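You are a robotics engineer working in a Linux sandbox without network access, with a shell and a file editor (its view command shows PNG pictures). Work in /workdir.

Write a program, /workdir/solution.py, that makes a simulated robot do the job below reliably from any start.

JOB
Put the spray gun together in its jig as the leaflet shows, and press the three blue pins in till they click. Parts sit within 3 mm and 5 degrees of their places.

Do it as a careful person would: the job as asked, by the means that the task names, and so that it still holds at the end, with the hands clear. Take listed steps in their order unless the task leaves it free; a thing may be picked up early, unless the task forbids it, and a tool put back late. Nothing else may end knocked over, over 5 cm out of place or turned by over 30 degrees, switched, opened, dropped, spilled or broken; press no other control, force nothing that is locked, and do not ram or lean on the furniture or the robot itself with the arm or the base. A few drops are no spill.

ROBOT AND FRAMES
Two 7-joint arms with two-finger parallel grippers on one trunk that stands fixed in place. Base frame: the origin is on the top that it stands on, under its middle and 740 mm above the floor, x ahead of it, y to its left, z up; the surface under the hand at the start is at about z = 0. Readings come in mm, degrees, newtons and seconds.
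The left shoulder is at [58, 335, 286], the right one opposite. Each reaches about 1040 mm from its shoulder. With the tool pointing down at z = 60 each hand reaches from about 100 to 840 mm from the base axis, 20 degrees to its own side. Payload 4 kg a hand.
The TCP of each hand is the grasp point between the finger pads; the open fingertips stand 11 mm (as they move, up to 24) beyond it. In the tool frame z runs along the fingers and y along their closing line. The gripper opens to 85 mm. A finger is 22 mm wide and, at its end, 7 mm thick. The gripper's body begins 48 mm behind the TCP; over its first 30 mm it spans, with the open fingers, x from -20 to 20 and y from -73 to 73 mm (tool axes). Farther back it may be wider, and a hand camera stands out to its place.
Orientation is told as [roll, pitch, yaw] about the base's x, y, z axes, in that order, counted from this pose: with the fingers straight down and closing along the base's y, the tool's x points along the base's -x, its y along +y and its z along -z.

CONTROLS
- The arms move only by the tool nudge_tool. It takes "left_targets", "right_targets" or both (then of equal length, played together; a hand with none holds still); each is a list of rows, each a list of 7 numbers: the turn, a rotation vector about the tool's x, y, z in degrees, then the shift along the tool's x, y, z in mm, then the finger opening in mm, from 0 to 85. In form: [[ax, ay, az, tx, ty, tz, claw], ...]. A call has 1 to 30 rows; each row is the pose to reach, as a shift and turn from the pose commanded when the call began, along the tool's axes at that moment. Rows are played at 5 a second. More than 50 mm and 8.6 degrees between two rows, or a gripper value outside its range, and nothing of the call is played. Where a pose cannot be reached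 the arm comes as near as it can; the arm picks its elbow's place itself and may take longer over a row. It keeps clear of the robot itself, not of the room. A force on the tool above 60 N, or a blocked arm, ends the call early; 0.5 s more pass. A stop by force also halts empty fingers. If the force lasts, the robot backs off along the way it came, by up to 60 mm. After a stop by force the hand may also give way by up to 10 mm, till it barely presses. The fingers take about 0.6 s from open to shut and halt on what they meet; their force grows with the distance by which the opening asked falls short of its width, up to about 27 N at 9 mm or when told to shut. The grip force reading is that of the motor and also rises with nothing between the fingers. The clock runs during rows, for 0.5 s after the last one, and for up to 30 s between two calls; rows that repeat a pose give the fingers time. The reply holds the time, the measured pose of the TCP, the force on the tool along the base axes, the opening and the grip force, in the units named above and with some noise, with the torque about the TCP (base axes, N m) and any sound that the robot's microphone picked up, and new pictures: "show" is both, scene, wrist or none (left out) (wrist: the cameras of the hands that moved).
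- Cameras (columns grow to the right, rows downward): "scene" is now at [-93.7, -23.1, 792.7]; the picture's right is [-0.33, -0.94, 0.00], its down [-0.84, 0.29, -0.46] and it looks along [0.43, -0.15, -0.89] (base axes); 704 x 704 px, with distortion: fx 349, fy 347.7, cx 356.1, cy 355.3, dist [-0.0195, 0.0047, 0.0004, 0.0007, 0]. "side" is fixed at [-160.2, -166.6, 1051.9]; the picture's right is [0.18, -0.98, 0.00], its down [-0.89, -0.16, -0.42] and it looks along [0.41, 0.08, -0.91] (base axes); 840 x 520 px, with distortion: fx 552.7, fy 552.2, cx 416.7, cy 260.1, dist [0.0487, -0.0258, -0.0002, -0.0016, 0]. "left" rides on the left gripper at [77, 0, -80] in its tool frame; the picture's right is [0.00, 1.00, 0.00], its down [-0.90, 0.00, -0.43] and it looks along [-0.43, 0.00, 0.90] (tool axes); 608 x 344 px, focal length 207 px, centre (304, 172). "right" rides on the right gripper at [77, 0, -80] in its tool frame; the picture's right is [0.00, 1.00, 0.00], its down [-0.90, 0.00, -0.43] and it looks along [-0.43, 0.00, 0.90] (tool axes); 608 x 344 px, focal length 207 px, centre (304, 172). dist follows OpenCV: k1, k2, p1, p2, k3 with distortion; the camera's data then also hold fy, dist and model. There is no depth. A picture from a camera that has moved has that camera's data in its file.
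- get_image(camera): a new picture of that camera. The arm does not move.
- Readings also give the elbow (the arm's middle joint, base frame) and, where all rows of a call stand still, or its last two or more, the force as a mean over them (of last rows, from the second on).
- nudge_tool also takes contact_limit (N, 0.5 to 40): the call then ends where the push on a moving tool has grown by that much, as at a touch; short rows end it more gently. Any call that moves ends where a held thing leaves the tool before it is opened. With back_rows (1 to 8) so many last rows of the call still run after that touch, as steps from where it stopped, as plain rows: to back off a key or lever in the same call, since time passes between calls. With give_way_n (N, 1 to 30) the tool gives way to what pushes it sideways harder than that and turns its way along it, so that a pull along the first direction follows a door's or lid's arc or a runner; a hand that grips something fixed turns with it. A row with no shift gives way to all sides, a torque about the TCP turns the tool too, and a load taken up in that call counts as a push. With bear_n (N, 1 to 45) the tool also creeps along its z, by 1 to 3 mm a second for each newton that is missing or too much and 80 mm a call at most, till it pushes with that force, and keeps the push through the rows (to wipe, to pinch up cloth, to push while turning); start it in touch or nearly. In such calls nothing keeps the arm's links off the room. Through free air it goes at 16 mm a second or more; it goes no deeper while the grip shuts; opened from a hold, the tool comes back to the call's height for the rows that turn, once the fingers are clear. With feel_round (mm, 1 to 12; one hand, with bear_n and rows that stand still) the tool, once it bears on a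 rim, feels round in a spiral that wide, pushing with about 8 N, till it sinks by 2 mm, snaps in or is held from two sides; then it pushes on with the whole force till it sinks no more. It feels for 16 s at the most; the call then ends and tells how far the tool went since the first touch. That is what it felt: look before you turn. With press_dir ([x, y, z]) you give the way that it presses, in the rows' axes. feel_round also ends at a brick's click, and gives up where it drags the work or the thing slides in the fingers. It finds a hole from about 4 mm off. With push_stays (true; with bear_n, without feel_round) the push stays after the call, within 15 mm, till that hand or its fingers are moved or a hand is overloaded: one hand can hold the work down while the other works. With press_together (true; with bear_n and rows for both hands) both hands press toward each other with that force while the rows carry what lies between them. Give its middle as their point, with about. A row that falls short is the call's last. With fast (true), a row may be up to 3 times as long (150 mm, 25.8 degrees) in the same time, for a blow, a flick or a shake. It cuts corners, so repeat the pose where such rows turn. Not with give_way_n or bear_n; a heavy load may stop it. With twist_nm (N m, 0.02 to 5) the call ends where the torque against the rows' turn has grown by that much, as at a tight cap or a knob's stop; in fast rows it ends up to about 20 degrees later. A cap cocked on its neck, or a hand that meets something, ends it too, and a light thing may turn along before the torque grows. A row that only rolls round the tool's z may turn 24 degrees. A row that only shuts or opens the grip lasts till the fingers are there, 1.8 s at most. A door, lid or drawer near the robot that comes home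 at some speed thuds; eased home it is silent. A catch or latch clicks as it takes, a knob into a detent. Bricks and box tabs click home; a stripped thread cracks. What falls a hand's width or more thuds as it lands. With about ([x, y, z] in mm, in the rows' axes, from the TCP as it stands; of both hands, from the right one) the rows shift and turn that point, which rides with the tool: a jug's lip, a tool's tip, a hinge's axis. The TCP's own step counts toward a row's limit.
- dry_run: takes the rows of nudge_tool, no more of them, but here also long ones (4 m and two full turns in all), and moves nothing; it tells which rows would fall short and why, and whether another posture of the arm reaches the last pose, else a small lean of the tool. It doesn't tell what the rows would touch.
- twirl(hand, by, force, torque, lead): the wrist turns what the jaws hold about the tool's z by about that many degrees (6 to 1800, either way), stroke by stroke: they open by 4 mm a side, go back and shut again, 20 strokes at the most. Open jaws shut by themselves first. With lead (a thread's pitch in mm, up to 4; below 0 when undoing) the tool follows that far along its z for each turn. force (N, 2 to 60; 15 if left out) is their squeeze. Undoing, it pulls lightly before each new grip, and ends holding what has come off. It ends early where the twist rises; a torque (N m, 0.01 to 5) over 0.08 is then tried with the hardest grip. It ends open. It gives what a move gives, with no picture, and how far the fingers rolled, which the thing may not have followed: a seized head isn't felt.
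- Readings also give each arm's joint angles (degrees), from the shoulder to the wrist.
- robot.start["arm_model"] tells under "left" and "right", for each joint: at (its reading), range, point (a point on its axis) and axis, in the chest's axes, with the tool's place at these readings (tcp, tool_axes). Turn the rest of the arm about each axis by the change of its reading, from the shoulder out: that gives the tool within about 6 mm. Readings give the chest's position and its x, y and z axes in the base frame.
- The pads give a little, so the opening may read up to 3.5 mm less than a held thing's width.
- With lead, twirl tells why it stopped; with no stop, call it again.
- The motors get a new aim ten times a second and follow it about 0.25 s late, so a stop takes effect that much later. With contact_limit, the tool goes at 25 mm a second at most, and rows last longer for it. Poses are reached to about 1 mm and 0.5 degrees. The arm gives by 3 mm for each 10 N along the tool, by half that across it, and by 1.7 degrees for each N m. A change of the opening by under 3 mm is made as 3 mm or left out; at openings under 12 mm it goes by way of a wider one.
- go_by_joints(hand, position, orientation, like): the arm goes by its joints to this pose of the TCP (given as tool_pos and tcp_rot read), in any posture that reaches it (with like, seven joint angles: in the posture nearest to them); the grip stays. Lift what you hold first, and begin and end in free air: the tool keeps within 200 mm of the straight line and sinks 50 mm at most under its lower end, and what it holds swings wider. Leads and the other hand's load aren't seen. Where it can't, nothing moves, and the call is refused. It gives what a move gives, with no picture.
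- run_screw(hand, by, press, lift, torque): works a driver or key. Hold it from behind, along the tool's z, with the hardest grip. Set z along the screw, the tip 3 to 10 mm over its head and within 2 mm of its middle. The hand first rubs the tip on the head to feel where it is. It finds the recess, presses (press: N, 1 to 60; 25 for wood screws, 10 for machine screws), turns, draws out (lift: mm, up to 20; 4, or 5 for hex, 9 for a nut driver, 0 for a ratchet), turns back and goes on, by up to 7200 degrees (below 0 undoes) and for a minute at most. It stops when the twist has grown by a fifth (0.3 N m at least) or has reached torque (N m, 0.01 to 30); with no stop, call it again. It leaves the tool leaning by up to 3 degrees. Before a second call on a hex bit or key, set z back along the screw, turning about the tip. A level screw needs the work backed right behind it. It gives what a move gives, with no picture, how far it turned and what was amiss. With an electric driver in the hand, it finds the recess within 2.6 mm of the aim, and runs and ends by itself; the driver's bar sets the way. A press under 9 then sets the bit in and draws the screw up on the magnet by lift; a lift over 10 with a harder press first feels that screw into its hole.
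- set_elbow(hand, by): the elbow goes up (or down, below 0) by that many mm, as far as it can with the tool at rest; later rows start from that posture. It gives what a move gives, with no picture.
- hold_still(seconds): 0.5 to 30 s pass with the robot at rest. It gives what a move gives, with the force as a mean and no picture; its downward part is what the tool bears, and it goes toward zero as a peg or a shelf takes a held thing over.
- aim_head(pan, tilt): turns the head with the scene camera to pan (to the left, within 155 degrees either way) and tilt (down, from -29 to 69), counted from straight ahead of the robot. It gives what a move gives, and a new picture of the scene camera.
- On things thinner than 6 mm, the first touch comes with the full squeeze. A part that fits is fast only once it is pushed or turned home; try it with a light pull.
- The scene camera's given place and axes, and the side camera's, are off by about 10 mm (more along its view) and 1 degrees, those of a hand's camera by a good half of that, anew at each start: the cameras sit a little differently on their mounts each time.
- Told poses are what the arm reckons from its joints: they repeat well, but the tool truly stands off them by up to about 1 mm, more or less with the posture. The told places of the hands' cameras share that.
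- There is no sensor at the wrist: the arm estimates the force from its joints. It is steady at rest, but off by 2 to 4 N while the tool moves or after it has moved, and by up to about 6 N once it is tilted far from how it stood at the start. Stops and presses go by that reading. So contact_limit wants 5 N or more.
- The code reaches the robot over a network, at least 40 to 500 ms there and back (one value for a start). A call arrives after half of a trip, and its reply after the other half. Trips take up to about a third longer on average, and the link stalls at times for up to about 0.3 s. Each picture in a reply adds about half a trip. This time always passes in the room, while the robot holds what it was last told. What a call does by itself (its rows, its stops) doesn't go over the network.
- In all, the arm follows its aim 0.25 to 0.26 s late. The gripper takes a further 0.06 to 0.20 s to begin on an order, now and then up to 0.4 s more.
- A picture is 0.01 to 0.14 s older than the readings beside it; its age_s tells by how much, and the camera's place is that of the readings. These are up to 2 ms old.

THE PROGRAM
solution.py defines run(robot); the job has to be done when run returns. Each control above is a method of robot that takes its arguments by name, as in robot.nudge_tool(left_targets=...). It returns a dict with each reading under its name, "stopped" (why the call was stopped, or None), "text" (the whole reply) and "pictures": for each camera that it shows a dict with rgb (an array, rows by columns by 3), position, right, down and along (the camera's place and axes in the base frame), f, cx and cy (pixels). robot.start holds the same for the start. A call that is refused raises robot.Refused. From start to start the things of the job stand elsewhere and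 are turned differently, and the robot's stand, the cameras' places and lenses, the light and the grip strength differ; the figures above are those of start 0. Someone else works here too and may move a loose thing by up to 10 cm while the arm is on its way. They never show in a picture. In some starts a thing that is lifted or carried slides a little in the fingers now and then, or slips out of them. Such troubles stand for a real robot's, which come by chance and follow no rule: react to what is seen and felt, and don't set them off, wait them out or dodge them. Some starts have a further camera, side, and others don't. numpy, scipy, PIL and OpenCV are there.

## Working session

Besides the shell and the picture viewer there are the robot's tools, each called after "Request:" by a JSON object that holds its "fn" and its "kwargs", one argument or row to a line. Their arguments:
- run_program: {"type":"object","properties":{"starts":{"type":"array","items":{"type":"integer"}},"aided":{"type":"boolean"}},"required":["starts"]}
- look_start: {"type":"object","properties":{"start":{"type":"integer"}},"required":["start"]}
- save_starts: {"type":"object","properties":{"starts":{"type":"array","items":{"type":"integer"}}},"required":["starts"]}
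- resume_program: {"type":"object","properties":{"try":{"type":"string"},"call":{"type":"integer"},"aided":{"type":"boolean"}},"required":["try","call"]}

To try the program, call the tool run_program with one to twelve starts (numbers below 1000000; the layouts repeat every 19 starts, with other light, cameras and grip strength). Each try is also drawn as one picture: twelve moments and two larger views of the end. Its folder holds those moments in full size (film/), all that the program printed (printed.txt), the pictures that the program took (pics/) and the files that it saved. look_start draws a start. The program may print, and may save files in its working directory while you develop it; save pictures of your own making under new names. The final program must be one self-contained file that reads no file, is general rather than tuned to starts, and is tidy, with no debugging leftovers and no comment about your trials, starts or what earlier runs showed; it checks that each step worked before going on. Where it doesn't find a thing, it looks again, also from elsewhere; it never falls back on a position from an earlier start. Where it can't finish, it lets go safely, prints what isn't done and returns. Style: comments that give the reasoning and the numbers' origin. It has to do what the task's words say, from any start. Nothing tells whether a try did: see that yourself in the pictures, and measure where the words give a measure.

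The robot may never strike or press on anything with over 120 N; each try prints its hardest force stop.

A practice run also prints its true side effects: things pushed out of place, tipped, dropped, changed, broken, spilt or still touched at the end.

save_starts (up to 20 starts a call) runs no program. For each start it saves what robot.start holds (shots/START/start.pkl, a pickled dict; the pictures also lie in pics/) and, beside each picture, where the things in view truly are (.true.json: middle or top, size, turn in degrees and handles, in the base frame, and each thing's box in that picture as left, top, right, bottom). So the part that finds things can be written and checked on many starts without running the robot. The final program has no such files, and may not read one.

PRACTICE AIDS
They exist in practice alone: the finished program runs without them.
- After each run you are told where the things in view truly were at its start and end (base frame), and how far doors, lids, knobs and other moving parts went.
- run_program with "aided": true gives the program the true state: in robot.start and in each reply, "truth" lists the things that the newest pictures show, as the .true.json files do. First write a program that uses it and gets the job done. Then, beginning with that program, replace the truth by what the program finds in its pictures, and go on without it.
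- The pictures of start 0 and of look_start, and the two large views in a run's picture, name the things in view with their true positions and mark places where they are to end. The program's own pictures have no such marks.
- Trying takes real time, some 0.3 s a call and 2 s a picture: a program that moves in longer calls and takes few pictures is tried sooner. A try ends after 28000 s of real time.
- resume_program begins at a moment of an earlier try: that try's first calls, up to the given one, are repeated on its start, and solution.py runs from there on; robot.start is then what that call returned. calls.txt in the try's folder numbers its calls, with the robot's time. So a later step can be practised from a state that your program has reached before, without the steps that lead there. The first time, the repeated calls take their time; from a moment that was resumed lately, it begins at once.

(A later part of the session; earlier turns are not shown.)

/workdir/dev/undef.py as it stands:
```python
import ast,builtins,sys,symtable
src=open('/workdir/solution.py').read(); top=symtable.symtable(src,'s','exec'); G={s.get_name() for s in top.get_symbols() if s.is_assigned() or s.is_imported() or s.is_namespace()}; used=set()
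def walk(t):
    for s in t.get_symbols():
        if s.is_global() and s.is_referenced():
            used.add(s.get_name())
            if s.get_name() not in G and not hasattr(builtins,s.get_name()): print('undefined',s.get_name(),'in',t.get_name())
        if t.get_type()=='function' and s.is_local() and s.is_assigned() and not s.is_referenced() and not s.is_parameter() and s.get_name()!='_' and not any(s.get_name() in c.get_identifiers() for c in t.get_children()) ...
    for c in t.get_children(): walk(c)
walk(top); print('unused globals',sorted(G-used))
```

```bash
cd /workdir && cat src/h_station.py src/i_find.py
```

```text
# ----------------------------------------------------------------------------
# The workplace: looking, and what is known of it.
# ----------------------------------------------------------------------------

JIG = Shape([box((-107, 107), (-103, 103), (0, TOP))])
HEAD_AIMS = [(0, 60), (-40, 55), (40, 55), (0, 35)]  # pan, tilt


class Station:
    """The robot, the last reply from it, and what its cameras have shown."""

    def __init__(self, robot):
        self.robot, self.reply = robot, robot.start
        self.gains = {name: colour_gains(robot.start["pictures"][name])
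                      for name in ("scene", "left", "right")}
        self.arms = [Arm(self, "right"), Arm(self, "left")]
        self.bench = Bench()
        self.scene_mount = np.eye(4)
        self.plate = None  # the pose of the jig's plate, which is bolted down
        self.jig = None  # that of the gun's frame on it, as the last picture showed it
        self.fitted = {}  # part: its pose in the jig's frame, for the parts that are in place
        self.slabs = {}  # shape: (pose, height) of the wide low things that are known
        self.overviews = []  # pictures of much of the bench, the newest first
        self.heights = None
        self.parked = set()

    @property
    def case(self):
        return GUN if COVER_PART in self.fitted else SHELL

    def call(self, control, **arguments):
        """Give an order.  A reply leaves out the readings that can't have changed."""
        try:
            self.reply = {**self.reply, "heard": None, **getattr(self.robot, control)(**arguments)}
        except self.robot.Refused as why:
            raise Refusal(f"{control} was refused: {why}") from None
        return self.reply

    def room(self, arm, floor=0):
        """The obstacles for this arm; the other one counts unless it is yet to be parked."""
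        if self.heights is None:
            slabs = [(shape, *rest) for shape, rest in self.slabs.items()]
            self.heights = self.bench.heights(self.jig, slabs + [(JIG, self.jig, TOP)])
        balls = [STAND + [0, 0, 0, 6]] + [
            other.chain.column if other is arm or self.parked == {arm} else other.chain.body(other.joints)
            for other in self.arms]
        return Room(self.heights, np.vstack(balls), floor)

    def jig_distance(self, spot):
        """How far outside the jig's plate the spot is."""
        return (np.abs(carry(inverse(self.jig), spot)[:2]) - PLATE.corners.max(0)[:2]).max()

    def take_in(self, view, **how):
        self.bench.take_in(view, **how)
        self.heights = None

    def note_slab(self, shape, pose, height):
        self.slabs[shape], self.heights = (pose, height), None

    def view(self, arm=None):
        """A new picture from the arm's camera or else the head's, with the robot masked."""
        name = arm.side if arm else "scene"
        picture = self.call("get_image", camera=name)["pictures"][name]
        # A hand camera's place is reckoned from the tool's, since it is the tool that is aimed.
        pose = (told_pose(picture) @ self.scene_mount if not arm
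                else arm.pose @ LENS @ (np.eye(4) if arm.mount is None else arm.mount))
        view = View(picture, pose, self.gains[name])
        balls = np.vstack([STAND] + [other.chain.body(other.joints)[:None if other is not arm else 20]
                                     for other in self.arms])
        view.hidden = view.mask(balls_shape(balls + [0, 0, 0, 5]), np.eye(4))
        if arm:
            view.hidden |= view.mask(fingers(arm.gap), arm.pose, 2)
        return view

    def overview(self, pan, tilt):
        self.call("aim_head", pan=pan, tilt=tilt)
        view = self.view()
        self.take_in(view)
        self.overviews.insert(0, view)
        return view

    def survey(self):
        """Find the jig with the head's camera, and map the bench."""
        for least, (pan, tilt) in itertools.product((0.48, 0.41), HEAD_AIMS):
            if self.search_jig(self.overview(pan, tilt), least):
                return
        raise Mishap("the jig isn't to be seen")

    def search_jig(self, view, least, wanted=lambda spot: True):
        """Look for the dark shell on its white plate; tells whether it scored well enough."""
        for score, pose in search(view, SHELL, np.eye(4), "white", wanted)[:1]:
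            if score > least:
                x, _, _ = fit([(view, SHELL, lambda x: pose @ flat(*x), view.hidden)],
                              (8, 8, 4), (14, 10, 7, 4, 2.5, 2))
                self.jig = pose @ flat(*x)
                return True
        return False

    def see_jig(self, view, hidden=0):
        """Correct the jig's pose by a close picture, so that the arm's own error drops out.

        That error, up to 1 mm, shifts the plate and the shell alike; the shell has another
        1 mm of play.  The search for edges is short, for a shadow's edge may lie close by.
        """
        hidden = view.hidden | hidden
        for part, place in self.fitted.items():
            if part is not COVER_PART:
                hidden |= view.mask(part.shape, self.jig @ place, 4)
        x, counts, shares = fit(
            [(view, PLATE, lambda x: self.plate @ flat(*x[:4]), hidden | view.mask(self.case, self.plate, 2)),
             (view, self.case, lambda x: self.plate @ flat(*x[:4]) @ flat(*x[4:]), hidden)],
            (1.5, 1.5, 0.7, 0.7, 0.5, 0.5, 0.3, 0.5), (4, 2.5, 2, 1.5))
        if np.dot(counts, shares) > max(60, sum(counts) / 2):
            self.jig = self.plate @ flat(*x[:4]) @ flat(*x[4:7])

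    def park(self, arm):
        """Put the hand high up on its own side, as far out as the room allows."""
        room, outward = self.room(arm), np.sign(arm.chain.shoulder[1])
        options = []
        for bearing, turn in itertools.product(range(-20, 80, 10), (180, 90, -90)):
            spot = carry(flat(*arm.chain.shoulder[:2], outward * bearing), (330, 0, 340))
            pose = tool_pose(spot, outward * bearing + turn)
            options.append((arm.cost(pose, room, arm.skin()) - bearing / 25
                            + apart(pose, arm.pose)[1] / 200, pose))
        arm.travel(min(options, key=lambda option: option[0])[1])
        self.parked.add(arm)

    def use(self, arm):
        """Clear the other arm away, and see that this one's camera is measured."""
        for other in self.arms:
            if other is not arm and other not in self.parked:
                self.park(other)
        self.parked.discard(arm)
        if arm.mount is None:
            self.calibrate(arm)

    def lookout(self, arm, spot, distance, room, unlike=(), aside=0):
        """The (cost, pose) from which the arm best looks at the spot, unlike some earlier poses.

        The spot is to show aside mm to the right of the picture's middle.
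        """
        options = []
        for yaw, lean, far in itertools.product(range(0, 360, 30), range(-20, 60, 15), (1, 1.35)):
            pose = tool_pose((0, 0, 0), yaw, lean)
            lens = pose @ LENS
            sight = spot - np.outer(np.linspace(70 / distance, far, 12),
                                    lens[:3, :3] @ (aside, 0, distance))
            pose = shifted(pose, sight[-1] - lens[:3, 3])
            alike = sum(max(100 - apart(pose, other)[1], 0) / 12 for other in unlike)
            cost = (abs(lean - 25) / 12 + 5 * (far - 1) + apart(pose, arm.pose)[1] / 120 + alike
                    + 2 * room.rub(sight))
            options.append((cost, pose))
        best = (np.inf, None)
        for cost, pose in sorted(options, key=lambda option: option[0]):
            if cost > best[0]:
                break
            cost += arm.cost(pose, room, hand_points(85))
            if cost < best[0]:
                best = (cost, pose)
        return best

    def look(self, arm, spot, distance, **how):
        """A picture of the spot from about this distance, with the fingers out of the way."""
        _, pose = self.lookout(arm, spot, distance, self.room(arm, LOOSE), **how)
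        if pose is None:
            raise Mishap("the hand can't get to look there")
        arm.travel(pose)
        if arm.opening < 85:
            arm.set_fingers(85)
        return self.view(arm)

    def calibrate(self, arm):
        """Measure how the hand's camera sits on its mount, from four looks at the jig.

        Only one mount makes the jig stand still while the hand turns, tilts and shifts over it.
        """
        told, poses, views = self.jig, [], []
        first = self.plate is None
        for distance, aside in ((260, 0), (200, 90), (190, -90), (200, 0)):
            views.append(self.look(arm, self.jig[:3, 3], distance, unlike=poses, aside=aside))
            poses.append(arm.pose)
            if first and len(views) == 1:
                self.search_jig(views[0], 0.4, lambda spot: self.jig_distance(spot) < 0)
        jig = shifted(self.jig, -self.jig[2, 3] * UP)

        def place(k, shape):
            # The unknowns: the mount, the plate, the shell's play on the plate, and the
            # arm's own error in each posture.
            def moved(x):
                error = x[12 + 6 * k:18 + 6 * k]
                true = views[k].pose @ frame(x[:3], x[3:6]) @ frame(error[:3], error[3:])
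                return (views[k].pose @ inverse(true) @ jig @ flat(*x[6:9])
                        @ flat(*(shape is not PLATE) * x[9:12]))
            return moved

        x, counts, shares = fit([(view, shape, place(k, shape), view.hidden)
                                 for k, view in enumerate(views) for shape in (self.case, PLATE)],
                                [6] * 3 + [0.7] * 3 + [8, 8, 1.5] + [1, 1, 0.5]
                                + ([0.4] * 3 + [0.08] * 3) * 4, (16, 12, 9, 6, 4, 2.5, 2, 2))
        if np.average(shares, weights=counts) < 0.5:
            raise Mishap("the camera can't be measured against the jig")
        arm.mount, self.plate = frame(x[:3], x[3:6]), jig @ flat(*x[6:9])
        self.jig = self.plate @ flat(*x[9:12])
        if first:
            # The head's camera is off by as much as it misplaced the jig.
            seen_from = self.overviews[0].pose
            self.scene_mount = inverse(seen_from) @ shifted(seen_from, (self.jig - told)[:3, 3])
            self.bench = Bench()
            for view in self.overviews:
                view.pose = view.pose @ self.scene_mount
                self.take_in(view)
        for view in views:
            view.pose = view.pose @ arm.mount
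            self.take_in(view, radius=1.3 * view.eye[2])
        self.overviews += views


# ----------------------------------------------------------------------------
# Finding a part.
# ----------------------------------------------------------------------------

SURE = 0.45  # a true fit has over half of its outline on edges, a false one under a quarter
# How far a fit may stray (x, y, z and the turns about them), if the part lies flat and if not.
LEVEL, ASKEW = (4, 4, 0.2, 0.05, 0.05, 6), (4, 4, 5, 4, 4, 6)
TIPPED = 11.0  # a pin lies level on its head, or by this much tipped onto its point


def about(point, shift, turn):
    """The motion that turns about the point and then shifts."""
    return frame(np.add(point, shift), turn) @ frame(np.negative(point))


def stands(pose):
    """Whether a round part, whose axis is x, is upright."""
    return abs(pose[2, 0]) > 0.7


def lying_at(part, spot):
    return frame((spot - part.shape.middle) * [1, 1, 0]) @ part.rests[0]


def fit_part(part, view, place, sigma, hidden=0):
    """The part's fitted pose, and the share of its outline that lies on edges."""
    hidden = view.hidden | hidden
    if part is VALVE_PART:
        hidden |= view.mask(PIPES, place(np.zeros(len(sigma))), 1)
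    x, counts, shares = fit([(view, shape, place, hidden) for shape in part.edges], sigma,
                            (10,) * (part is VALVE_PART) + (7, 5, 3, 2, 2))
    return place(x), np.dot(counts, shares) / max(sum(counts), 20)


def fit_near(part, view, pose, sigma, hidden=0):
    middle = carry(pose, part.shape.middle)
    return fit_part(part, view, lambda x: about(middle, x[:3], x[3:]) @ pose, sigma, hidden)


def fit_blob(view, shape, pose, hidden=0, margin=5):
    """For a thing with no clean edge: match the middle and the long axis of its colour.

    That is taken within margin pixels.  Returns the pose, and how well the two patches
    then cover each other.
    """
    def moments(mask):
        points = view.on_plane(np.argwhere(mask)[:, ::-1], middle[2])
        (xx, xy), (_, yy) = np.cov(points[:, :2].T)
        return points.mean(0), np.degrees(np.arctan2(2 * xy, xx - yy)) / 2

    shown, middle = 1 - (view.hidden | hidden), carry(pose, shape.middle)
    for _ in range(4):
        own = view.mask(shape, pose) * shown
        blob = view.colours[shape.colour] * view.mask(shape, pose, margin) * shown
        if min(own.sum(), blob.sum()) < 20:
            return pose, 0.0
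        (spot, heading), (true_spot, true_heading) = moments(own), moments(blob)
        turn = 0 if stands(pose) else (true_heading - heading + 90) % 180 - 90
        pose = about(spot, true_spot - spot, turn * UP) @ pose
    own = view.mask(shape, pose) * shown
    return pose, (own * blob).sum() / np.maximum(own, blob).sum()


def coiled(view, pose):
    """How much of the light's change along a lying spring has the pitch of its turns (0 to 1)."""
    along = np.arange(-11.25, 11.25, 0.25)
    light = sample(view.rgb, view.project(carry(pose, box(along, (0,), (4.7,))))).mean(1)
    light = light - np.polyval(np.polyfit(along, light, 2), along)
    return abs(np.mean(light * np.exp(2j * np.pi * along / 3.75))) * np.sqrt(2) / (light.std() + 1)


def fit_pin(part, view, pose):
    """Fit a lying pin with its tilt, which shows in its length when it is seen from behind."""
    edge = np.array([9, 0, -5.75])  # of the head; it tips about this

    def tipped(shift, yaw, tilt):
        return frame(carry(pose, edge) + shift, (yaw_of(pose) + yaw) * UP) @ frame(turn=(0, tilt, 0)) @ frame(-edge)

    seen, share = fit_part(part, view, lambda x: tipped(x[:3], x[3], TIPPED / 2 + x[4]), (4, 4, 0.2, 6, 8))
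    tilt = np.degrees(np.arcsin(-seen[2, 0]))
    if not -4 < tilt < TIPPED + 4:  # it leans on something
        return seen, share
    return fit_part(part, view, lambda x: tipped(x[:3], x[3], TIPPED * (tilt > TIPPED / 2)), (4, 4, 0.2, 6))


def locate(part, view, pose):
    """The pose of a part that rests at about this one, and how well it fits the picture."""
    if part is SPRING_PART:
        pose, share = fit_blob(view, SPRING, pose)
        return pose, share if stands(pose) else min(share, coiled(view, pose))
    if part.shape is PIN and not stands(pose):
        return fit_pin(part, view, pose)
    level = fit_near(part, view, pose, LEVEL)
    if part.shape.size < 100:  # a small thing's tilt doesn't show
        return level
    # A wide thing that isn't on the bench itself is likely to be propped on something.
    propped = part.shape.size > 150 and pose[2, 3] > part.rests[0][2, 3] + 2
    askew = fit_near(part, view, pose, ASKEW)
    return askew if askew[1] > level[1] + (-0.05 if propped else 0.12) else level


class Finder:
    """Searches the pictures for parts, and takes more pictures where it has to."""

    def __init__(self, station):
        self.station = station

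    def ground(self, spot):
        """The height of what a small thing at this spot would lie on."""
        def within(corners, pose):
            local = carry(inverse(pose), spot)[:2]
            return cv2.pointPolygonTest(np.float32(corners[:, :2]), local.tolist(), False) >= 0

        station = self.station
        if within(OUTLINE, station.jig) and not within(WINDOW, station.jig):
            return TOP if station.case is GUN else 14.5 if within(POCKET, station.jig) else FLOOR
        for shape, (pose, height) in [(PLATE, (station.jig, 6)), *station.slabs.items()]:
            if within(cv2.convexHull(np.float32(shape.corners[:, :2]))[:, 0], pose):
                return height
        return 0

    def sightings(self, part, views):
        """Rough poses of the part on the bench, the likeliest first.

        The spring is a mere speck from afar, so the block that it is kept on stands for it.
        """
        shape, rest = (BLOCK, np.eye(4)) if part is SPRING_PART else (part.shape, part.rests[0])
        finds = [find for view in views for find in search(view, shape, rest)]
        for score, pose in sorted(finds, key=lambda find: -find[0])[:4]:
            if score > 0.33 and self.station.jig_distance(carry(pose, shape.middle)) > 0:
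                if shape is BLOCK:
                    self.station.note_slab(BLOCK, pose, 20)
                    pose = pose @ lying(20) @ part.rests[0]
                yield pose

    def forget(self, part, pose):
        """The part has been taken from this pose, so the old pictures no longer count there."""
        for view in self.station.overviews:
            margin = 2 + int(12 * view.f[0] / np.linalg.norm(view.eye - pose[:3, 3]))  # 12 mm
            view.hidden |= view.mask(part.shape, pose, margin)

    def spot(self, part, view, near, radius):
        """The part's pose in a close picture, or None if it isn't within radius of near."""
        station, long = self.station, part.shape.size > 100
        pins = [(station.jig @ place)[:3, 3] for done, place in station.fitted.items() if done.shape is PIN]

        def close(spot):
            return (np.linalg.norm((spot - near)[:2]) < radius + part.shape.size / 2
                    and all(np.linalg.norm((spot - pin)[:2]) > 14 for pin in pins))

        def bears(level, spot):
            """A long part lies on the bench or across the jig, a small one on what is under it."""
            if long:
                return level == 0 or (level in (FLOOR, RIM, TOP)
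                                      and station.jig_distance(spot) < part.shape.size / 3)
            return level == self.ground(spot)

        if part is SPRING_PART:
            for score, pose in search(view, BLOCK, np.eye(4), None, close)[:1]:
                if score > 0.5:
                    station.note_slab(BLOCK, pose, 20)
        finds = []
        for rest, level in itertools.product(part.rests, (0, 6, FLOOR, 14.5, RIM, TOP)):
            def wanted(spot):
                return close(spot) and bears(level, spot)

            # A thing on end is a mere dot from above: it counts only on the open bench.
            backdrop = "bench" if stands(rest) else None
            for score, pose in search(view, part.shape, lying(level) @ rest, backdrop, wanted)[:3]:
                middle = carry(pose, part.shape.middle)
                if score > 0.3 and wanted(middle):
                    pose, share = locate(part, view, pose)
                    if share > SURE:
                        doubt = np.linalg.norm(middle - near) / 200 + 0.15 * stands(rest) + level / 200 * long
                        finds.append((score + share - doubt, pose))
        if not finds:
            return None
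        pose = max(finds, key=lambda find: find[0])[1]
        station.take_in(view, radius=1.2 * view.eye[2], without=view.mask(part.shape, pose, 3))
        return pose

    def guesses(self, part, last):
        """Poses near which the part may be, in the order in which they are worth a look."""
        station = self.station
        if last is not None:
            yield last
        yield from self.sightings(part, station.overviews)
        for arm in station.arms:
            if arm not in station.parked:
                station.park(arm)
        for pan, tilt in HEAD_AIMS[:3]:
            yield from self.sightings(part, [station.overview(pan, tilt)])
        yield lying_at(part, station.jig[:3, 3])
        # At last the hands look over all of the bench, from the jig outward.
        spots = box(np.arange(50, 900, 190), np.arange(-700, 701, 200), (0,))
        for spot in sorted(spots, key=station.jig_distance):
            if distance_to(station.bench.bare)[cells(spot)] < 120:
                yield lying_at(part, spot)
```

```bash
cd /workdir && cat src/j_job.py
```

```text
# ----------------------------------------------------------------------------
# The job.
# ----------------------------------------------------------------------------

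TOUCH = 8  # N; the force reading itself strays by up to 4 N on the move
CARRY = TOP + 14  # the height of a load's underside on its way
HOME = TOP + 4.4  # the top of a pin's head once it has clicked
TRIES = 10  # for each part
# Where a part that doesn't go down is tried next, in steps of twice its play: along the
# pads, where it can slide unseen, and across them.
PROBES = [(0, 0), (1, 0), (-1, 0), (0, 1), (0, -1), (2, 0), (-2, 0)]

# A way to take a part that lies at pose; with no place, it only gets to a better spot.
Way = collections.namedtuple("Way", "cost arm grip place pose")


def hover(tool):
    """The pose from which the hand looks before it grips: 45 mm up, and back if it leans."""
    return shifted(tool, 27 * UP - 18 * tool[:3, 2])


class Job:
    def __init__(self, station):
        self.station, self.finder = station, Finder(station)
        self.arm = station.arms[0]
        self.grip = None  # the one in use
        self.last = {}  # part: where it was last known to be
        self.setbacks = collections.Counter()  # (arm, grip): how often it has failed

    # Choosing.

    def take_over(self, arm):
        self.arm = arm
        self.station.use(arm)

    def rooms(self):
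        return {arm: self.station.room(arm) for arm in self.station.arms}

    def grip_cost(self, arm, pose, grip, room, above=0):
        """How bad it is to grip, or to let go of, a part at this pose."""
        tool = pose @ grip.pose
        cost = arm.cost(tool, room, hand_points(round(grip.opening)), above)
        if cost < np.inf:
            cost += arm.cost(hover(tool), room, hand_points(85), above) / 2
        return cost + 2 * self.setbacks[arm, grip]

    def ways_in(self, part, rooms):
        """Each arm and grip with which the part can be put in, with the best place for it."""
        ways = []
        for arm, grip in itertools.product(rooms, part.grips):
            costs = [self.grip_cost(arm, self.station.jig @ place, grip, rooms[arm], TOP + 9)
                     for place in part.places]
            if min(costs) < np.inf:
                ways.append(Way(min(costs) + grip.cost, arm, grip, part.places[np.argmin(costs)], None))
        if not ways:
            raise Mishap(f"no arm reaches the place of the {part.name}")
        return ways

    def options(self, part, pose, above=0):
        """The ways to pick the part up, the best first; what is below above isn't minded."""
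        rooms = self.rooms()
        if self.station.jig_distance(carry(pose, part.shape.middle)) < 10:
            above = max(above, TOP + 9)  # the map knows the jig only as a block
        ways = [Way(14 + grip.cost, arm, grip, None, None) for arm in rooms for grip in part.ferry]
        poses = [pose]
        if stands(pose):  # it can be taken from any side, but has to be laid down first
            poses = [pose @ frame(turn=(turn, 0, 0)) for turn in range(0, 360, 30)]
        else:
            ways += self.ways_in(part, rooms)
        change = {arm: 3 * (arm is not self.arm) + 2 * (arm.mount is None) for arm in rooms}
        return sorted((way._replace(pose=pose, cost=way.cost + change[way.arm] + self.grip_cost(
            way.arm, pose, way.grip, rooms[way.arm], above)) for way in ways for pose in poses),
            key=lambda way: way.cost)

    def stage(self, part, pose, carrier, grip):
        """A free spot on the bench where the carrier can put the part for an easy pick."""
        station, rooms = self.station, self.rooms()
        ways = self.ways_in(part, rooms)
        free = distance_to(~station.bench.bare | (rooms[carrier].close > 0))
        spots = GRID[::20, ::20][free[::20, ::20] > 25]
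        goal = (carry(pose, part.shape.middle) + station.jig[:3, 3]) / 2
        appeal = np.minimum(free[cells(spots)], 90) / 8 - np.linalg.norm(spots - goal, axis=1) / 40
        best, count = (np.inf, None), 0
        for spot, yaw in itertools.product(spots[np.argsort(-appeal)], range(0, 360, 30)):
            target = flat(*spot[:2], yaw) @ lying_at(part, 0)
            if free[cells(carry(target, part.shape.corners))].min() < 20:
                continue
            count += 1
            if count > 500 or (count > 100 and best[0] < 6):
                break
            cost = self.grip_cost(carrier, target, grip, rooms[carrier]) + apart(pose, target)[1] / 200
            if cost < best[0]:
                cost += min(way.cost + 3 * (way.arm is not carrier)
                            + self.grip_cost(way.arm, target, way.grip, rooms[way.arm]) for way in ways)
                if cost < best[0]:
                    best = cost, target
        if best[1] is None:
            raise Mishap(f"there is no free spot for the {part.name}")
        return best[1]

    # Looking and taking.

    def look_at(self, shape, pose, first):
        """A picture from above that the shape fills well; by the arm first, if that can."""
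        station, spot, distance = self.station, carry(pose, shape.middle), 150 + shape.size / 2
        for arm in sorted(station.arms, key=lambda arm: arm is not first):
            if station.lookout(arm, spot, distance, station.room(arm, LOOSE))[1] is not None:
                self.take_over(arm)
                return station.look(arm, spot, distance)
        raise Mishap("no hand can get to look there")

    def find(self, part):
        """The part's pose, from a close look."""
        station, tried = self.station, []
        for guess in self.finder.guesses(part, self.last.get(part)):
            spot = carry(guess, part.shape.middle)
            if any(np.linalg.norm((spot - other)[:2]) < 50 for other in tried):
                continue
            tried.append(spot)
            way = self.options(part, guess, 120)[0]
            try:
                view = self.look_at(part.shape, guess, way.arm if way.cost < np.inf else self.arm)
            except Mishap:
                continue
            pose = self.finder.spot(part, view, spot, 140)
            if pose is not None:
                self.last[part] = pose
                return pose
            station.take_in(view, radius=1.2 * view.eye[2])
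        raise Mishap(f"the {part.name} isn't to be seen")

    def pick(self, part, pose):
        """Look again from just above, grip the part and lift it."""
        arm, grip, station = self.arm, self.grip, self.station
        arm.travel(hover(pose @ grip.pose))
        if arm.opening < 85:
            arm.set_fingers(85)
        seen, share = locate(part, station.view(arm), pose)
        if share < SURE or np.linalg.norm(carry(seen - pose, part.shape.middle)) > 5:
            raise Mishap(f"the {part.name} isn't where it was")
        self.last[part], tool = seen, seen @ grip.pose
        stopped = arm.nudge((hover(tool), 85, 10), (hover(tool), grip.opening, 1),
                            (shifted(tool, 22 * UP), grip.opening, 5), (tool, grip.opening, 3),
                            contact_limit=TOUCH)
        if stopped and apart(arm.pose, tool)[0] > 2:
            raise Mishap(f"the fingers met something on their way to the {part.name}")
        arm.set_fingers(0)
        if not max(grip.width - 4, 2) < arm.gap < grip.width + 2:  # the pads give by up to 3.5 mm
            raise Mishap(f"the fingers didn't close on the {part.name}")
        # The closing fingers centre the part, and turn it till it lies along the pads.
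        miss = inverse(arm.pose) @ tool
        arm.load = part.shape, frame(miss[:3, 3] * [1, 0, 1], turn_of(miss) * [0, 1, 0]) @ inverse(grip.pose)
        self.finder.forget(part, seen)
        self.lift(part)

    def lift(self, part):
        arm = self.arm
        rise = CARRY - carry(arm.pose, arm.skin())[:, 2].min()
        arm.nudge((shifted(arm.aim, 6 * UP), 0, 3), (shifted(arm.aim, max(rise, 7) * UP), 0, 12))
        self.check_hold(part)

    def holds(self):
        return self.arm.load is not None and self.arm.gap > 2

    def check_hold(self, part):
        if not self.holds():
            raise Mishap(f"the {part.name} slipped out of the fingers")

    def see_load(self, part, view):
        """Measure how the part sits in the fingers.

        It can slide and turn only along the pads, and the valve can roll on its pipe.
        """
        arm = self.arm
        tool, held, pinch = arm.pose, arm.load[1], (tip_beyond(arm.gap) - 4) * UP
        pose, share = fit_part(part, view, lambda x: tool @ about(pinch, x[:3], x[3:]) @ held,
                               (1.0, 0.1, 0.7, 2 if part is VALVE_PART else 0.3, 3, 0.5))
        if share > SURE:
            arm.load = part.shape, inverse(tool) @ pose

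    # Putting.

    def bring(self, pose, rise):
        """Carry the load to at least rise mm over this pose."""
        arm = self.arm
        tool = pose @ inverse(arm.load[1])
        arm.travel(shifted(tool, max(CARRY - carry(tool, arm.skin())[:, 2].min(), rise) * UP))

    def lower(self, part, pose, engage):
        """Lower the load to this pose, slowly where it engages; tells how far short it stopped."""
        arm = self.arm
        end = pose @ inverse(arm.load[1])
        arm.nudge(*[(shifted(end, rise * UP), 0, stride) for rise, stride in
                    ((engage + 3, 6), (max(engage - 6, 2), 1.5), (1.5, 3), (-0.3, 1))], contact_limit=TOUCH)
        self.check_hold(part)
        return arm.pose[2, 3] - end[2, 3]

    def let_go(self):
        """Open the fingers a little, leave upward and open them fully."""
        arm = self.arm
        arm.set_fingers(arm.gap + 6)
        arm.load = None
        arm.nudge((shifted(arm.aim, 26 * UP), arm.opening, 8), (hover(arm.aim), arm.opening, 12),
                  (hover(arm.aim), 85, 1))

    def set_down(self, part, target):
        """Put the load on the bench."""
        self.bring(target, 11)
        self.check_hold(part)
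        self.lower(part, shifted(target, 0.5 * UP), 3)
        self.last[part] = target
        self.let_go()

    def insert(self, part, place):
        """Put the load into its place, aiming by a picture that shows both."""
        arm, station = self.arm, self.station
        self.bring(station.jig @ place, part.engage + 8)
        for along, across in PROBES:
            self.check_hold(part)
            view = station.view(arm)
            if part is not SPRING_PART:  # that lies in the fingers' shadow
                self.see_load(part, view)
            station.see_jig(view, view.mask(part.shape, arm.pose @ arm.load[1], 5))
            closing = unit(arm.pose[:3, 1] * [1, 1, 0])
            aside = 2 * part.play * (along * np.cross(closing, UP) + across * closing)
            # Whatever can stop a part is 4.5 mm high or more.
            if self.lower(part, shifted(station.jig @ place, aside + part.drop * UP), part.engage) < 2.8:
                self.last[part] = station.jig @ place
                return self.let_go()
            self.lift(part)
        raise Mishap(f"the {part.name} doesn't go down to its place")

    def press(self, part):
        """Push a pin that stands in its hole home, with the shut fingertips."""
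        arm, station = self.arm, self.station
        head, room = (station.jig @ part.places[0])[:3, 3], station.room(arm)
        above = min((tool_pose(head + (tip_beyond(0) + 8) * UP, yaw) for yaw in range(0, 360, 20)),
                    key=lambda pose: arm.cost(pose, room, hand_points(0)) + apart(pose, arm.pose)[1] / 100)
        arm.travel(shifted(above, 20 * UP))
        arm.glide(above, 0)
        for push in (22, 40):  # N; the arm gives by 0.3 mm for each
            arm.nudge((shifted(above, (HOME - 0.3 * push - 2 - head[2] - 8) * UP), 0, 1.5), contact_limit=push)
            # A pin that hasn't clicked stands 7 mm higher; with none, the tips are on the cover.
            home = abs(arm.pose[2, 3] - tip_beyond(0) - HOME) < 2.2
            if home and station.reply["heard"]:
                break
        arm.nudge((shifted(above, 15 * UP), 0, 8), (shifted(above, 15 * UP), 85, 1))
        if not home:
            raise Mishap(f"{part.name} doesn't click in")

    # Checking.

    def sits(self, part, view):
        """Whether the picture shows the part well inside the 3 mm and 5 degrees allowed.

        For a pin it is enough that it stands in its hole.
        """
        station = self.station
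        station.see_jig(view, view.mask(part.shape, station.jig @ part.places[0], 4))
        place = station.jig @ part.places[0]
        if part.shape is PIN:
            seen, share = fit_blob(view, STUB, place, margin=25)
            return share > 0.55 and apart(seen, place)[0] < 7
        if part is SPRING_PART:  # its glints stray by 3 mm, but its pocket holds it to half that
            trigger = view.mask(TRIGGER, station.jig @ TRIGGER_PART.places[0], 1)
            seen, share = fit_blob(view, SPRING, place, trigger)
            return share > SURE and apart(seen, place)[0] < 4.5 and apart(seen, place)[1] < 10
        seen, share = fit_near(part, view, place, ASKEW if part.shape.size > 150 else LEVEL)
        shift = np.linalg.norm(carry(seen - place, [(0, 0, 0), part.shape.middle]), axis=1).max()
        return share > SURE and shift < 2.4 and apart(seen, place)[1] < 4

    def seems_in(self, part):
        """The same, from a picture taken for the purpose."""
        return self.sits(part, self.look_at(part.shape, self.station.jig @ part.places[0], self.arm))

    def review(self):
        """See that the inner parts still sit right, before the cover hides them."""
        station = self.station
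        view = self.look_at(SHELL, station.jig, self.arm)
        for part in list(station.fitted):
            if not (self.sits(part, view) or self.seems_in(part)):
                del station.fitted[part]
                raise Mishap(f"the {part.name} has shifted")

    # The steps.

    def fetch(self, part):
        """Take the part and put it in; it is first moved if it lies badly for that."""
        station, pose = self.station, self.find(part)
        for _ in range(3):
            cost, arm, self.grip, place, pose = self.options(part, pose)[0]
            if cost == np.inf:
                raise Mishap(f"no hand can take the {part.name} as it lies")
            target = self.stage(part, pose, arm, self.grip) if place is None else None
            self.take_over(arm)
            self.pick(part, pose)
            if target is None:
                return self.insert(part, place)
            self.set_down(part, target)
            pose = self.finder.spot(part, station.view(arm), carry(target, part.shape.middle), 60)
            if pose is None:
                raise Mishap(f"the {part.name} isn't where it was put down")
            self.last[part] = pose
        raise Mishap(f"the {part.name} can't be brought into a good grip")

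    def step(self, part):
        """One try at the leaflet's step for this part."""
        station = self.station
        if station.plate is None:
            station.survey()
            self.take_over(min(station.arms, key=lambda arm: np.linalg.norm(
                arm.chain.shoulder - station.jig[:3, 3])))
        # After a mishap over the jig, the part may be in its place all the same.
        over_jig = part in self.last and station.jig_distance(carry(self.last[part], part.shape.middle)) < 0
        if not (over_jig and self.seems_in(part)):
            if part is COVER_PART and not over_jig:
                self.review()
            self.fetch(part)
            if not self.sits(part, station.view(self.arm)):
                raise Mishap(f"the {part.name} doesn't seem to sit right")
        place = part.places[0]
        if part.shape is PIN:
            self.press(part)
            place = shifted(place, (HOME - place[2, 3]) * UP)
        station.fitted[part], self.grip = place, None

    def recover(self, part):
        """Bring the hand into free air, empty, and note where the part may be."""
        arm, grip, self.grip = self.arm, self.grip, None
        self.setbacks[arm, grip] += 1
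        if self.holds():
            with contextlib.suppress(Mishap):
                self.set_down(part, self.stage(part, arm.pose @ arm.load[1], arm, grip))
        if arm.load:  # a move ends where its load falls, so that lies about under the hand
            held = arm.pose @ arm.load[1]
            self.last[part] = lying_at(part, carry(held, part.shape.middle))
            if self.holds():  # with no better spot, it is lowered onto what is under it
                height = carry(held, part.shape.corners)[:, 2].min()
                arm.nudge((shifted(arm.aim, -height * UP), 0, max(2, height / 25)), contact_limit=TOUCH)
        if arm.load or arm.opening < 85:
            self.let_go()

    def assemble(self):
        """Take the steps in the leaflet's order, each till it works; gives the parts left over."""
        failures = collections.Counter()
        while True:
            left = [part for part in PARTS if part not in self.station.fitted]
            if not left or failures[left[0]] == TRIES:
                return left
            try:
                self.step(left[0])
            except Mishap as why:
                print(f"Setback: {why}.")
                failures[left[0]] += 1
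                with contextlib.suppress(Mishap):
                    self.recover(left[0])


def run(robot):
    job = Job(Station(robot))
    left = job.assemble()
    if job.station.jig is not None:
        with contextlib.suppress(Mishap):
            job.station.park(job.arm)
    print("Not done: " + ", ".join(part.name for part in left) if left else "The spray gun is put together.")
```

```bash
cd /workdir && cat dev/hooks.py dev/env.py dev/show.py dev/build.py dev/replay.py dev/t_opt.py dev/t_way2.py; ls runs | tail -20; df -h . | tail -1
```

```text
# ---- development hooks ----
import pickle, time as _time, gzip as _gz, os as _os, builtins as _bi, traceback as _tb
np.set_printoptions(suppress=True, linewidth=220, precision=2)
_N = [0]; _S = []; _TRUE = {}; _LOG = open('log.txt', 'w', buffering=1); _NOTES = []; _HELD = [None]
def log(*a): _bi.print(*a, file=_LOG)
def print(*a): log(*a); _NOTES.append(f'#{_N[0]} ' + ' '.join(map(str, a)))
def P(pose): return f"({pose[0,3]:.1f},{pose[1,3]:.1f},{pose[2,3]:.1f}|{heading_and_lean(pose)[0]:.0f},{heading_and_lean(pose)[1][0]:.0f},{heading_and_lean(pose)[1][1]:.0f})"
def PP(pose): return f"({pose[0,3]:.1f},{pose[1,3]:.1f},{pose[2,3]:.1f}|{turn_of(pose).round(1)})"
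def _name(x): return next((k for k, v in globals().items() if v is x), '?')
_OURS = ('safety catch', 'trigger', 'trigger spring', 'gun valve', 'gun cover', 'gun shell', 'parts block')
def _truth(r):
    seen = {}
    for t in r.get('truth') or []:
        seen.setdefault(t['name'], []).append((*t['centre'], t['yaw'], t.get('tilt', 0)))
    for name, now in seen.items():
        old = _TRUE.setdefault(name, list(now))
        for t in now:
            if not any(np.abs(np.subtract(t, o)).max() < 1.5 for o in old):
                if name in _OURS or name == 'push pin' or any(np.abs(np.subtract(t, o))[:3].max() < 60 for o in old) and name == 'leaflet':
                    log('      TRUTH', name, [int(a) for a in t])
                if name in _OURS: old[:] = [t]
                else: old.append(t)
_call = Station.call
def _logged(self, control, **a):
    if not _S: _S.append(self); _truth(self.reply)
    try: r = _call(self, control, **a)
    except Mishap as e: log('   REFUSED', control, np.round(a.get('position', 0)), np.round(a.get('like', 0)), str(e)[:150]); raise
    _N[0] += 1
    side = a.get('hand') or next((k[:-8] for k in a if k.endswith('_targets')), None)
    if side:
        arm = next(x for x in self.arms if x.side == side)
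        extra = f" q{arm.joints.round().astype(int).tolist()}".replace(', ', ',') if 'like' in a else f" gap {arm.gap:.1f} F{arm.reading('force').round(0).astype(int).tolist()}"
        stop = (r['stopped'] or ''); stop = 'TOUCH' if 'as much as was asked' in stop else stop[:90]
        if arm.load and r.get('truth'):
            mid = carry(arm.pose @ arm.load[1], arm.load[0].middle)
            t = min(r['truth'], key=lambda t: np.linalg.norm(t['centre'] - mid)); d = (t['centre'] - mid) @ arm.pose[:3, :3]
            if np.linalg.norm(d) < 30: extra += f" off{d.round(1)}"
        log(f"  #{_N[0]} {r['time_s']:.0f}s {side[0]} {control[:2]} {P(arm.pose)}{extra}", stop, r['heard'] or '')
    _truth(r)
    return r
Station.call = _logged
_view = Station.view
def _viewed(self, arm=None):
    v = _view(self, arm); v.number = _N[0]
    name = arm.side if arm else 'scene'
    pickle.dump(dict(picture=self.reply['pictures'][name], pose=v.pose, gains=self.gains[name], hidden=v.hidden, tool=arm.pose if arm else None, gap=arm.gap if arm else None, load=arm.load[1] if arm and arm.load else None, jig=self.jig, plate=self.plate, mount=arm.mount if arm else None, truth=self.reply.get('truth'), fitted=[PARTS.index(p) for p in self.fitted]), open(f'v{_N[0]:03d}.pkl', 'wb'))
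    return v
Station.view = _viewed
_fit = fit; _K = [0]; _F = []
def fit(targets, sigma, *a, **k):
    x, n, s = _fit(targets, sigma, *a, **k)
    names = [_name(t[1]) for t in targets]
    log(f"    fit v{getattr(targets[0][0], 'number', 0)}", '+'.join(names[:2]), x[:12].round(1), *[f'{b:.2f}/{a}' for a, b in zip(n, s)])
    _F.append([(getattr(t[0], 'number', 0), nm, t[2](x)) for t, nm in zip(targets, names)]); pickle.dump(_F, open('fits.pkl', 'wb'))
    return x, n, s
_options = Job.options
def _opts(self, part, pose, above=0):
    r = _options(self, part, pose, above)
    log('    options', PP(pose), above, *[f"{w.arm.side[0]}{'F' if w.place is None else 'D'}{(part.grips + part.ferry).index(w.grip)}:{w.cost:.1f}" for w in r[:4]])
    return r
Job.options = _opts
_blob = fit_blob
def fit_blob(view, shape, pose, *a, **k):
    p, s = _blob(view, shape, pose, *a, **k); log(f"    blob v{view.number}", PP(p), 'moved', (p - pose)[:2, 3].round(1), round(float(s), 2), f'coiled {coiled(view, p):.2f}' if shape is SPRING else '')
    _F.append([(view.number, _name(shape), p)]); pickle.dump(_F, open('fits.pkl', 'wb'))
    return p, s
_sits = Job.sits
def _sat(self, part, view):
    r = _sits(self, part, view); log('    sits', part.name, r); return r
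Job.sits = _sat
_travel = Arm.travel
def _trav(self, goal):
    st = self.station
    def dump(name): pickle.dump(d, _gz.open(name, 'wb', 1))
    d = dict(side=self.side, goal=goal, jig=st.jig, reply={k: v for k, v in st.reply.items() if k not in ('pictures', 'text', 'truth')}, heights=np.float16(st.room(self) and st.heights), load=self.load and self.load[1], shape=self.load and _name(self.load[0])); n = _N[0]
    try: _travel(self, goal)
    except Mishap as e: log('   TRAVEL FAILED', n, P(goal), e); dump(f'x{n:03d}.pkl.gz'); raise
    dump(f't{n:03d}.pkl.gz')
Arm.travel = _trav

class _Saver(pickle.Pickler):
    def persistent_id(self, x):
        if isinstance(x, Part): return ('part', PARTS.index(x))
        if isinstance(x, Grip): return next(('grip', i, (p.grips + p.ferry).index(x)) for i, p in enumerate(PARTS) if x in p.grips + p.ferry)
        if isinstance(x, Shape) or (isinstance(x, type) and globals().get(x.__name__) is x):
            if _name(x) != '?': return ('name', _name(x))
        if _S and x is _S[0].robot: return ('robot', 0)
class _Loader(pickle.Unpickler):
    def persistent_load(self, k): return PARTS[k[1]] if k[0] == 'part' else (PARTS[k[1]].grips + PARTS[k[1]].ferry)[k[2]] if k[0] == 'grip' else globals()[k[1]] if k[0] == 'name' else self.robot
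def checkpoint(job, part):
    for v in job.station.overviews: v.__dict__.pop('colours', None)
    if _S:
        with _gz.open(f'ck{_N[0]}.pkl.gz', 'wb', 1) as f: _Saver(f).dump((job, _N[0]))
    log(f'===== {part.name} at call {_N[0]}')
def restore(robot, path):
    L = _Loader(_gz.open(path)); L.robot = robot; job, _N[0] = L.load(); _S.append(job.station)
    return job
_step = Job.step
def _stepped(self, part):
    checkpoint(self, part)
    try: return _step(self, part)
    except Mishap: raise
    except Exception: log(_tb.format_exc()); raise
Job.step = _stepped
_run = run
def run(robot):
    try: _run(robot)
    finally:
        _bi.print(' | '.join(_NOTES)[-600:], f"[{_S[0].reply['time_s']:.0f}s]")
import sys,glob,json,time; sys.path.insert(0,'dev')
from vw import *
for _f in sorted(glob.glob('src/*.py')): exec(compile(open(_f).read(),_f,'exec'))
np.set_printoptions(suppress=True,linewidth=220,precision=2)
_b=load('tmp/bundle.pkl'); M0=frame(_b['mean'][:3],_b['mean'][3:])
D3='runs/003_start0/';D5='runs/005_start0/'
def draw(view,items,s=4,pad=12,g=.6,whole=False):
    pts=[view.project(carry(p,outline(view,sh,p,1.5)[0])) for sh,p in items]; A=np.vstack(pts)
    if not len(A): return np.zeros((10,10,3),np.uint8)
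    lo=np.maximum(A.min(0)-pad,0).astype(int); hi=np.minimum(A.max(0)+pad,view.size).astype(int)
    if whole: lo,hi=np.array([0,0]),view.size
    im=gam(cv2.resize(np.uint8(np.clip(view.rgb[lo[1]:hi[1],lo[0]:hi[0],::-1],0,255)),None,fx=s,fy=s,interpolation=cv2.INTER_CUBIC),g)
    for P,c in zip(pts,[(255,0,255),(0,255,255),(255,255,0),(0,255,0),(0,0,255)]*3):
        for u in (P-lo+.5)*s-.5: cv2.circle(im,(int(round(u[0])),int(round(u[1]))),1 if s>3.5 else 0,c,-1)
    return im
def true_pose(t):
    n=t['name']; c=t['centre']; P=flat(c[0],c[1],t['yaw'])
    off={'safety catch':(7.4,-12.7,0,0),'trigger':(1.2,52,0,0),'gun valve':(60.4,84.7,0,9.5),'push pin':(-13.4,0,0,6),'trigger spring':(0,0,0,25.5)}.get(n,(0,0,0,0))
    return P@flat(*off)
NAMES={'safety catch':CATCH,'trigger':TRIGGER,'gun valve':VALVE,'push pin':PIN,'gun cover':COVER,'gun shell':SHELL,'parts block':BLOCK}
def getview(run,n):
    d=load(f'{run}/v{n:03d}.pkl'); v=View(d['picture'],d['pose'],d['gains']); v.number=n; v.hidden=d['hidden']; v.d=d; return v
def rundir(k):
    k=str(k).split('_'); return sorted(glob.glob(f'runs/{int(k[0]):03d}_start'+(k[1] if len(k)>1 else '*')))[0]
import gzip,pickle
def gett(run,n): return pickle.load(gzip.open(f'{run}/t{n:03d}.pkl.gz'))
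def mapim(h,s=1):
    im=cv2.applyColorMap(np.uint8(np.clip(np.sqrt(np.float32(h)/300)*255,0,255)),cv2.COLORMAP_TURBO); im[h==0]=(40,40,40)
    im=np.ascontiguousarray(im[::-1,::-1])
    for x in range(0,1000,200):
        for y in range(-800,801,200):
            r,c=cells(np.array([x,y,0.])); cv2.drawMarker(im,(int(859-c),int(659-r)),(255,255,255),cv2.MARKER_CROSS,5 if x or y else 15)
    return im[100:620]
# show.py RUN  vN[:scale] ... : pictures with the last fit of each shape drawn in; "c" suffix crops
exec(open('dev/env.py').read())
run=rundir(sys.argv[1]); fits=load(run+"/fits.pkl"); ims=[]
for a in sys.argv[2:]:
    c=a.endswith('c'); a=a.rstrip('c'); n,s=(a.split(':')+['1.5'])[:2]; n=int(n); v=getview(run,n); items={}
    for F in fits:
        for k,name,pose in F:
            if k==n and name in globals() and not(c and name in('SHELL','PLATE','GUN')): items[name]=(globals()[name],pose)
    if items: im=draw(v,list(items.values()),float(s),pad=25,whole=not c)
    else: im=gam(cv2.resize(np.uint8(np.clip(v.rgb[...,::-1],0,255)),None,fx=float(s),fy=float(s),interpolation=cv2.INTER_CUBIC),.6)
    if not c:
        cs,_=cv2.findContours(cv2.resize(v.hidden,im.shape[1::-1],interpolation=cv2.INTER_NEAREST),cv2.RETR_LIST,cv2.CHAIN_APPROX_SIMPLE); cv2.drawContours(im,cs,-1,(0,140,255),1)
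    if v.d['tool'] is not None: im=np.ascontiguousarray(im[::-1,::-1])
    cv2.putText(im,str(n),(4,16),0,.6,(0,0,255),2); ims.append(im)
mont(ims,max(1,min(len(ims),1900//max(i.shape[1] for i in ims))),'tmp/a.png')
import glob,sys
parts=[open(f).read() for f in sorted(glob.glob('/workdir/src/*.py'))]
parts+=[open(f).read() for f in sys.argv[1:]]
open('/workdir/solution.py','w').write(''.join(parts)); compile(''.join(parts),'solution.py','exec')
exec(open('dev/env.py').read())
class Fake:
    class Refused(Exception): pass
def station_at(run,n):
    d=gett(run,n); st=Station.__new__(Station); st.reply=d['reply']; st.robot=Fake; st.jig=d['jig']; st.heights=np.float32(d['heights'])
    st.arms=[Arm(st,'right'),Arm(st,'left')]; st.parked=set()
    arm=next(a for a in st.arms if a.side==d['side'])
    if d['load'] is not None: arm.load=(globals()[d['shape']],d['load'])
    return st,arm,d['goal']
def P(pose): return f"({pose[0,3]:.1f},{pose[1,3]:.1f},{pose[2,3]:.1f}|{heading_and_lean(pose)[0]:.0f},{heading_and_lean(pose)[1][0]:.0f},{heading_and_lean(pose)[1][1]:.0f})"
exec(open('dev/env.py').read())
class R:
    class Refused(Exception): pass
for n in map(int,sys.argv[1:]):
    R.start=load(f'shots/{n}/start.pkl'); st=Station(R); T={}
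    for f in glob.glob(f'shots/{n}/pics/*.true.json'):
        d=json.load(open(f))
        for t in (d if isinstance(d,list) else d.get('things',d)): T[t['name'],tuple(t['centre'])]=t
    T=list(T.values()); get=lambda name:[t for t in T if t['name']==name]
    st.jig=st.plate=true_pose(get('gun shell')[0]); pic=R.start['pictures']['scene']; v=View(pic,told_pose(pic),st.gains['scene'])
    v.hidden=v.mask(balls_shape(np.vstack([STAND]+[a.chain.body(a.joints) for a in st.arms])+[0,0,0,5]),np.eye(4)); st.take_in(v)
    for t in get('parts block'): st.note_slab(BLOCK,true_pose(t),20)
    st.reply=dict(st.reply); st.reply['left_joint angles']=[7,17,99,99,-17,84,-66]; st.reply['right_joint angles']=[-135,27,-95,96,27,87,58]; st.parked=set(st.arms)
    for a in st.arms: a.mount=np.eye(4)
    job=Job(st); out=[]; t0=time.time()
    for part,name in zip(PARTS,('safety catch','trigger','trigger spring','gun valve','gun cover','push pin')):
        for t in get(name):
            pose=true_pose(t)
            if name=='push pin': pose=flat(*t['centre'][:2],t['yaw'],5.75)@frame((-13.4,0,0))
            w=job.options(part,pose,120)[0]
            out.append(f"{name.split()[-1][:3]} {w.arm.side[0]}{'F' if w.place is None else 'D'}{w.cost:.0f}")
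    print(n,' | '.join(out),round(time.time()-t0))
exec(open('dev/replay.py').read())
def explain(st,arm,goal):
    room=st.room(arm,LOOSE); skin=arm.skin()
    print(arm.side,P(arm.pose),arm.joints,'->',P(goal),'goal cost',arm.cost(goal,room,skin),'plain',arm.cost(goal,st.room(),skin),'rub',room.rub(carry(goal,skin)))
    po=arm.chain.postures(goal)
    if len(po):
        b=arm.chain.forward(po)[1]
        print('  headroom',room.headroom(b[:,3:]).round(),'\n  plain',st.room().headroom(b[:,3:]).round(),'\n  slack',np.minimum(po-arm.chain.low,arm.chain.high-po).min(1).round())
    for poses in arm.paths(goal):
        rubs=np.array([room.rub(carry(p,skin)) for p in poses]); extra=rubs.max()-max(rubs[0],rubs[-1])+rubs[1:-1].mean()
        print('   ',len(poses),round(extra,1),round(arm.thread(poses,room)[1],1),end=';')
    print()
if __name__=='__main__':
    st,arm,_=station_at(rundir('10_0'),181); explain(st,arm,hover(flat(118.1,58.4,-118.2,5.75)@PIN_PARTS[0].grips[1].pose))
002_start0
003_start0
004_start0
005_start0
006_start0
007_start0
008_start0
008_start1
009_start0
009_start2
010_start0
010_start2
010_start3
010_start4
010_start5
010_start6
/dev/vda        252G  2.8G   79G   4% /
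```

```bash
cd /workdir && python3 dev/undef.py; python3 dev/build.py dev/hooks.py && wc -l solution.py
```

```text
unused local inset slab
unused local z slab
unused local j slab
unused local k slab
unused local rays balls_shape
unused local radius forward
unused local x heading_and_lean
unused local y heading_and_lean
unused local skin swing
unused local skin travel
unused local back pinches
unused local place calibrate
unused local rest sightings
unused globals ['_HELD', '_K', '_os', '_time', 'hole', 'restore']
1873 solution.py
```

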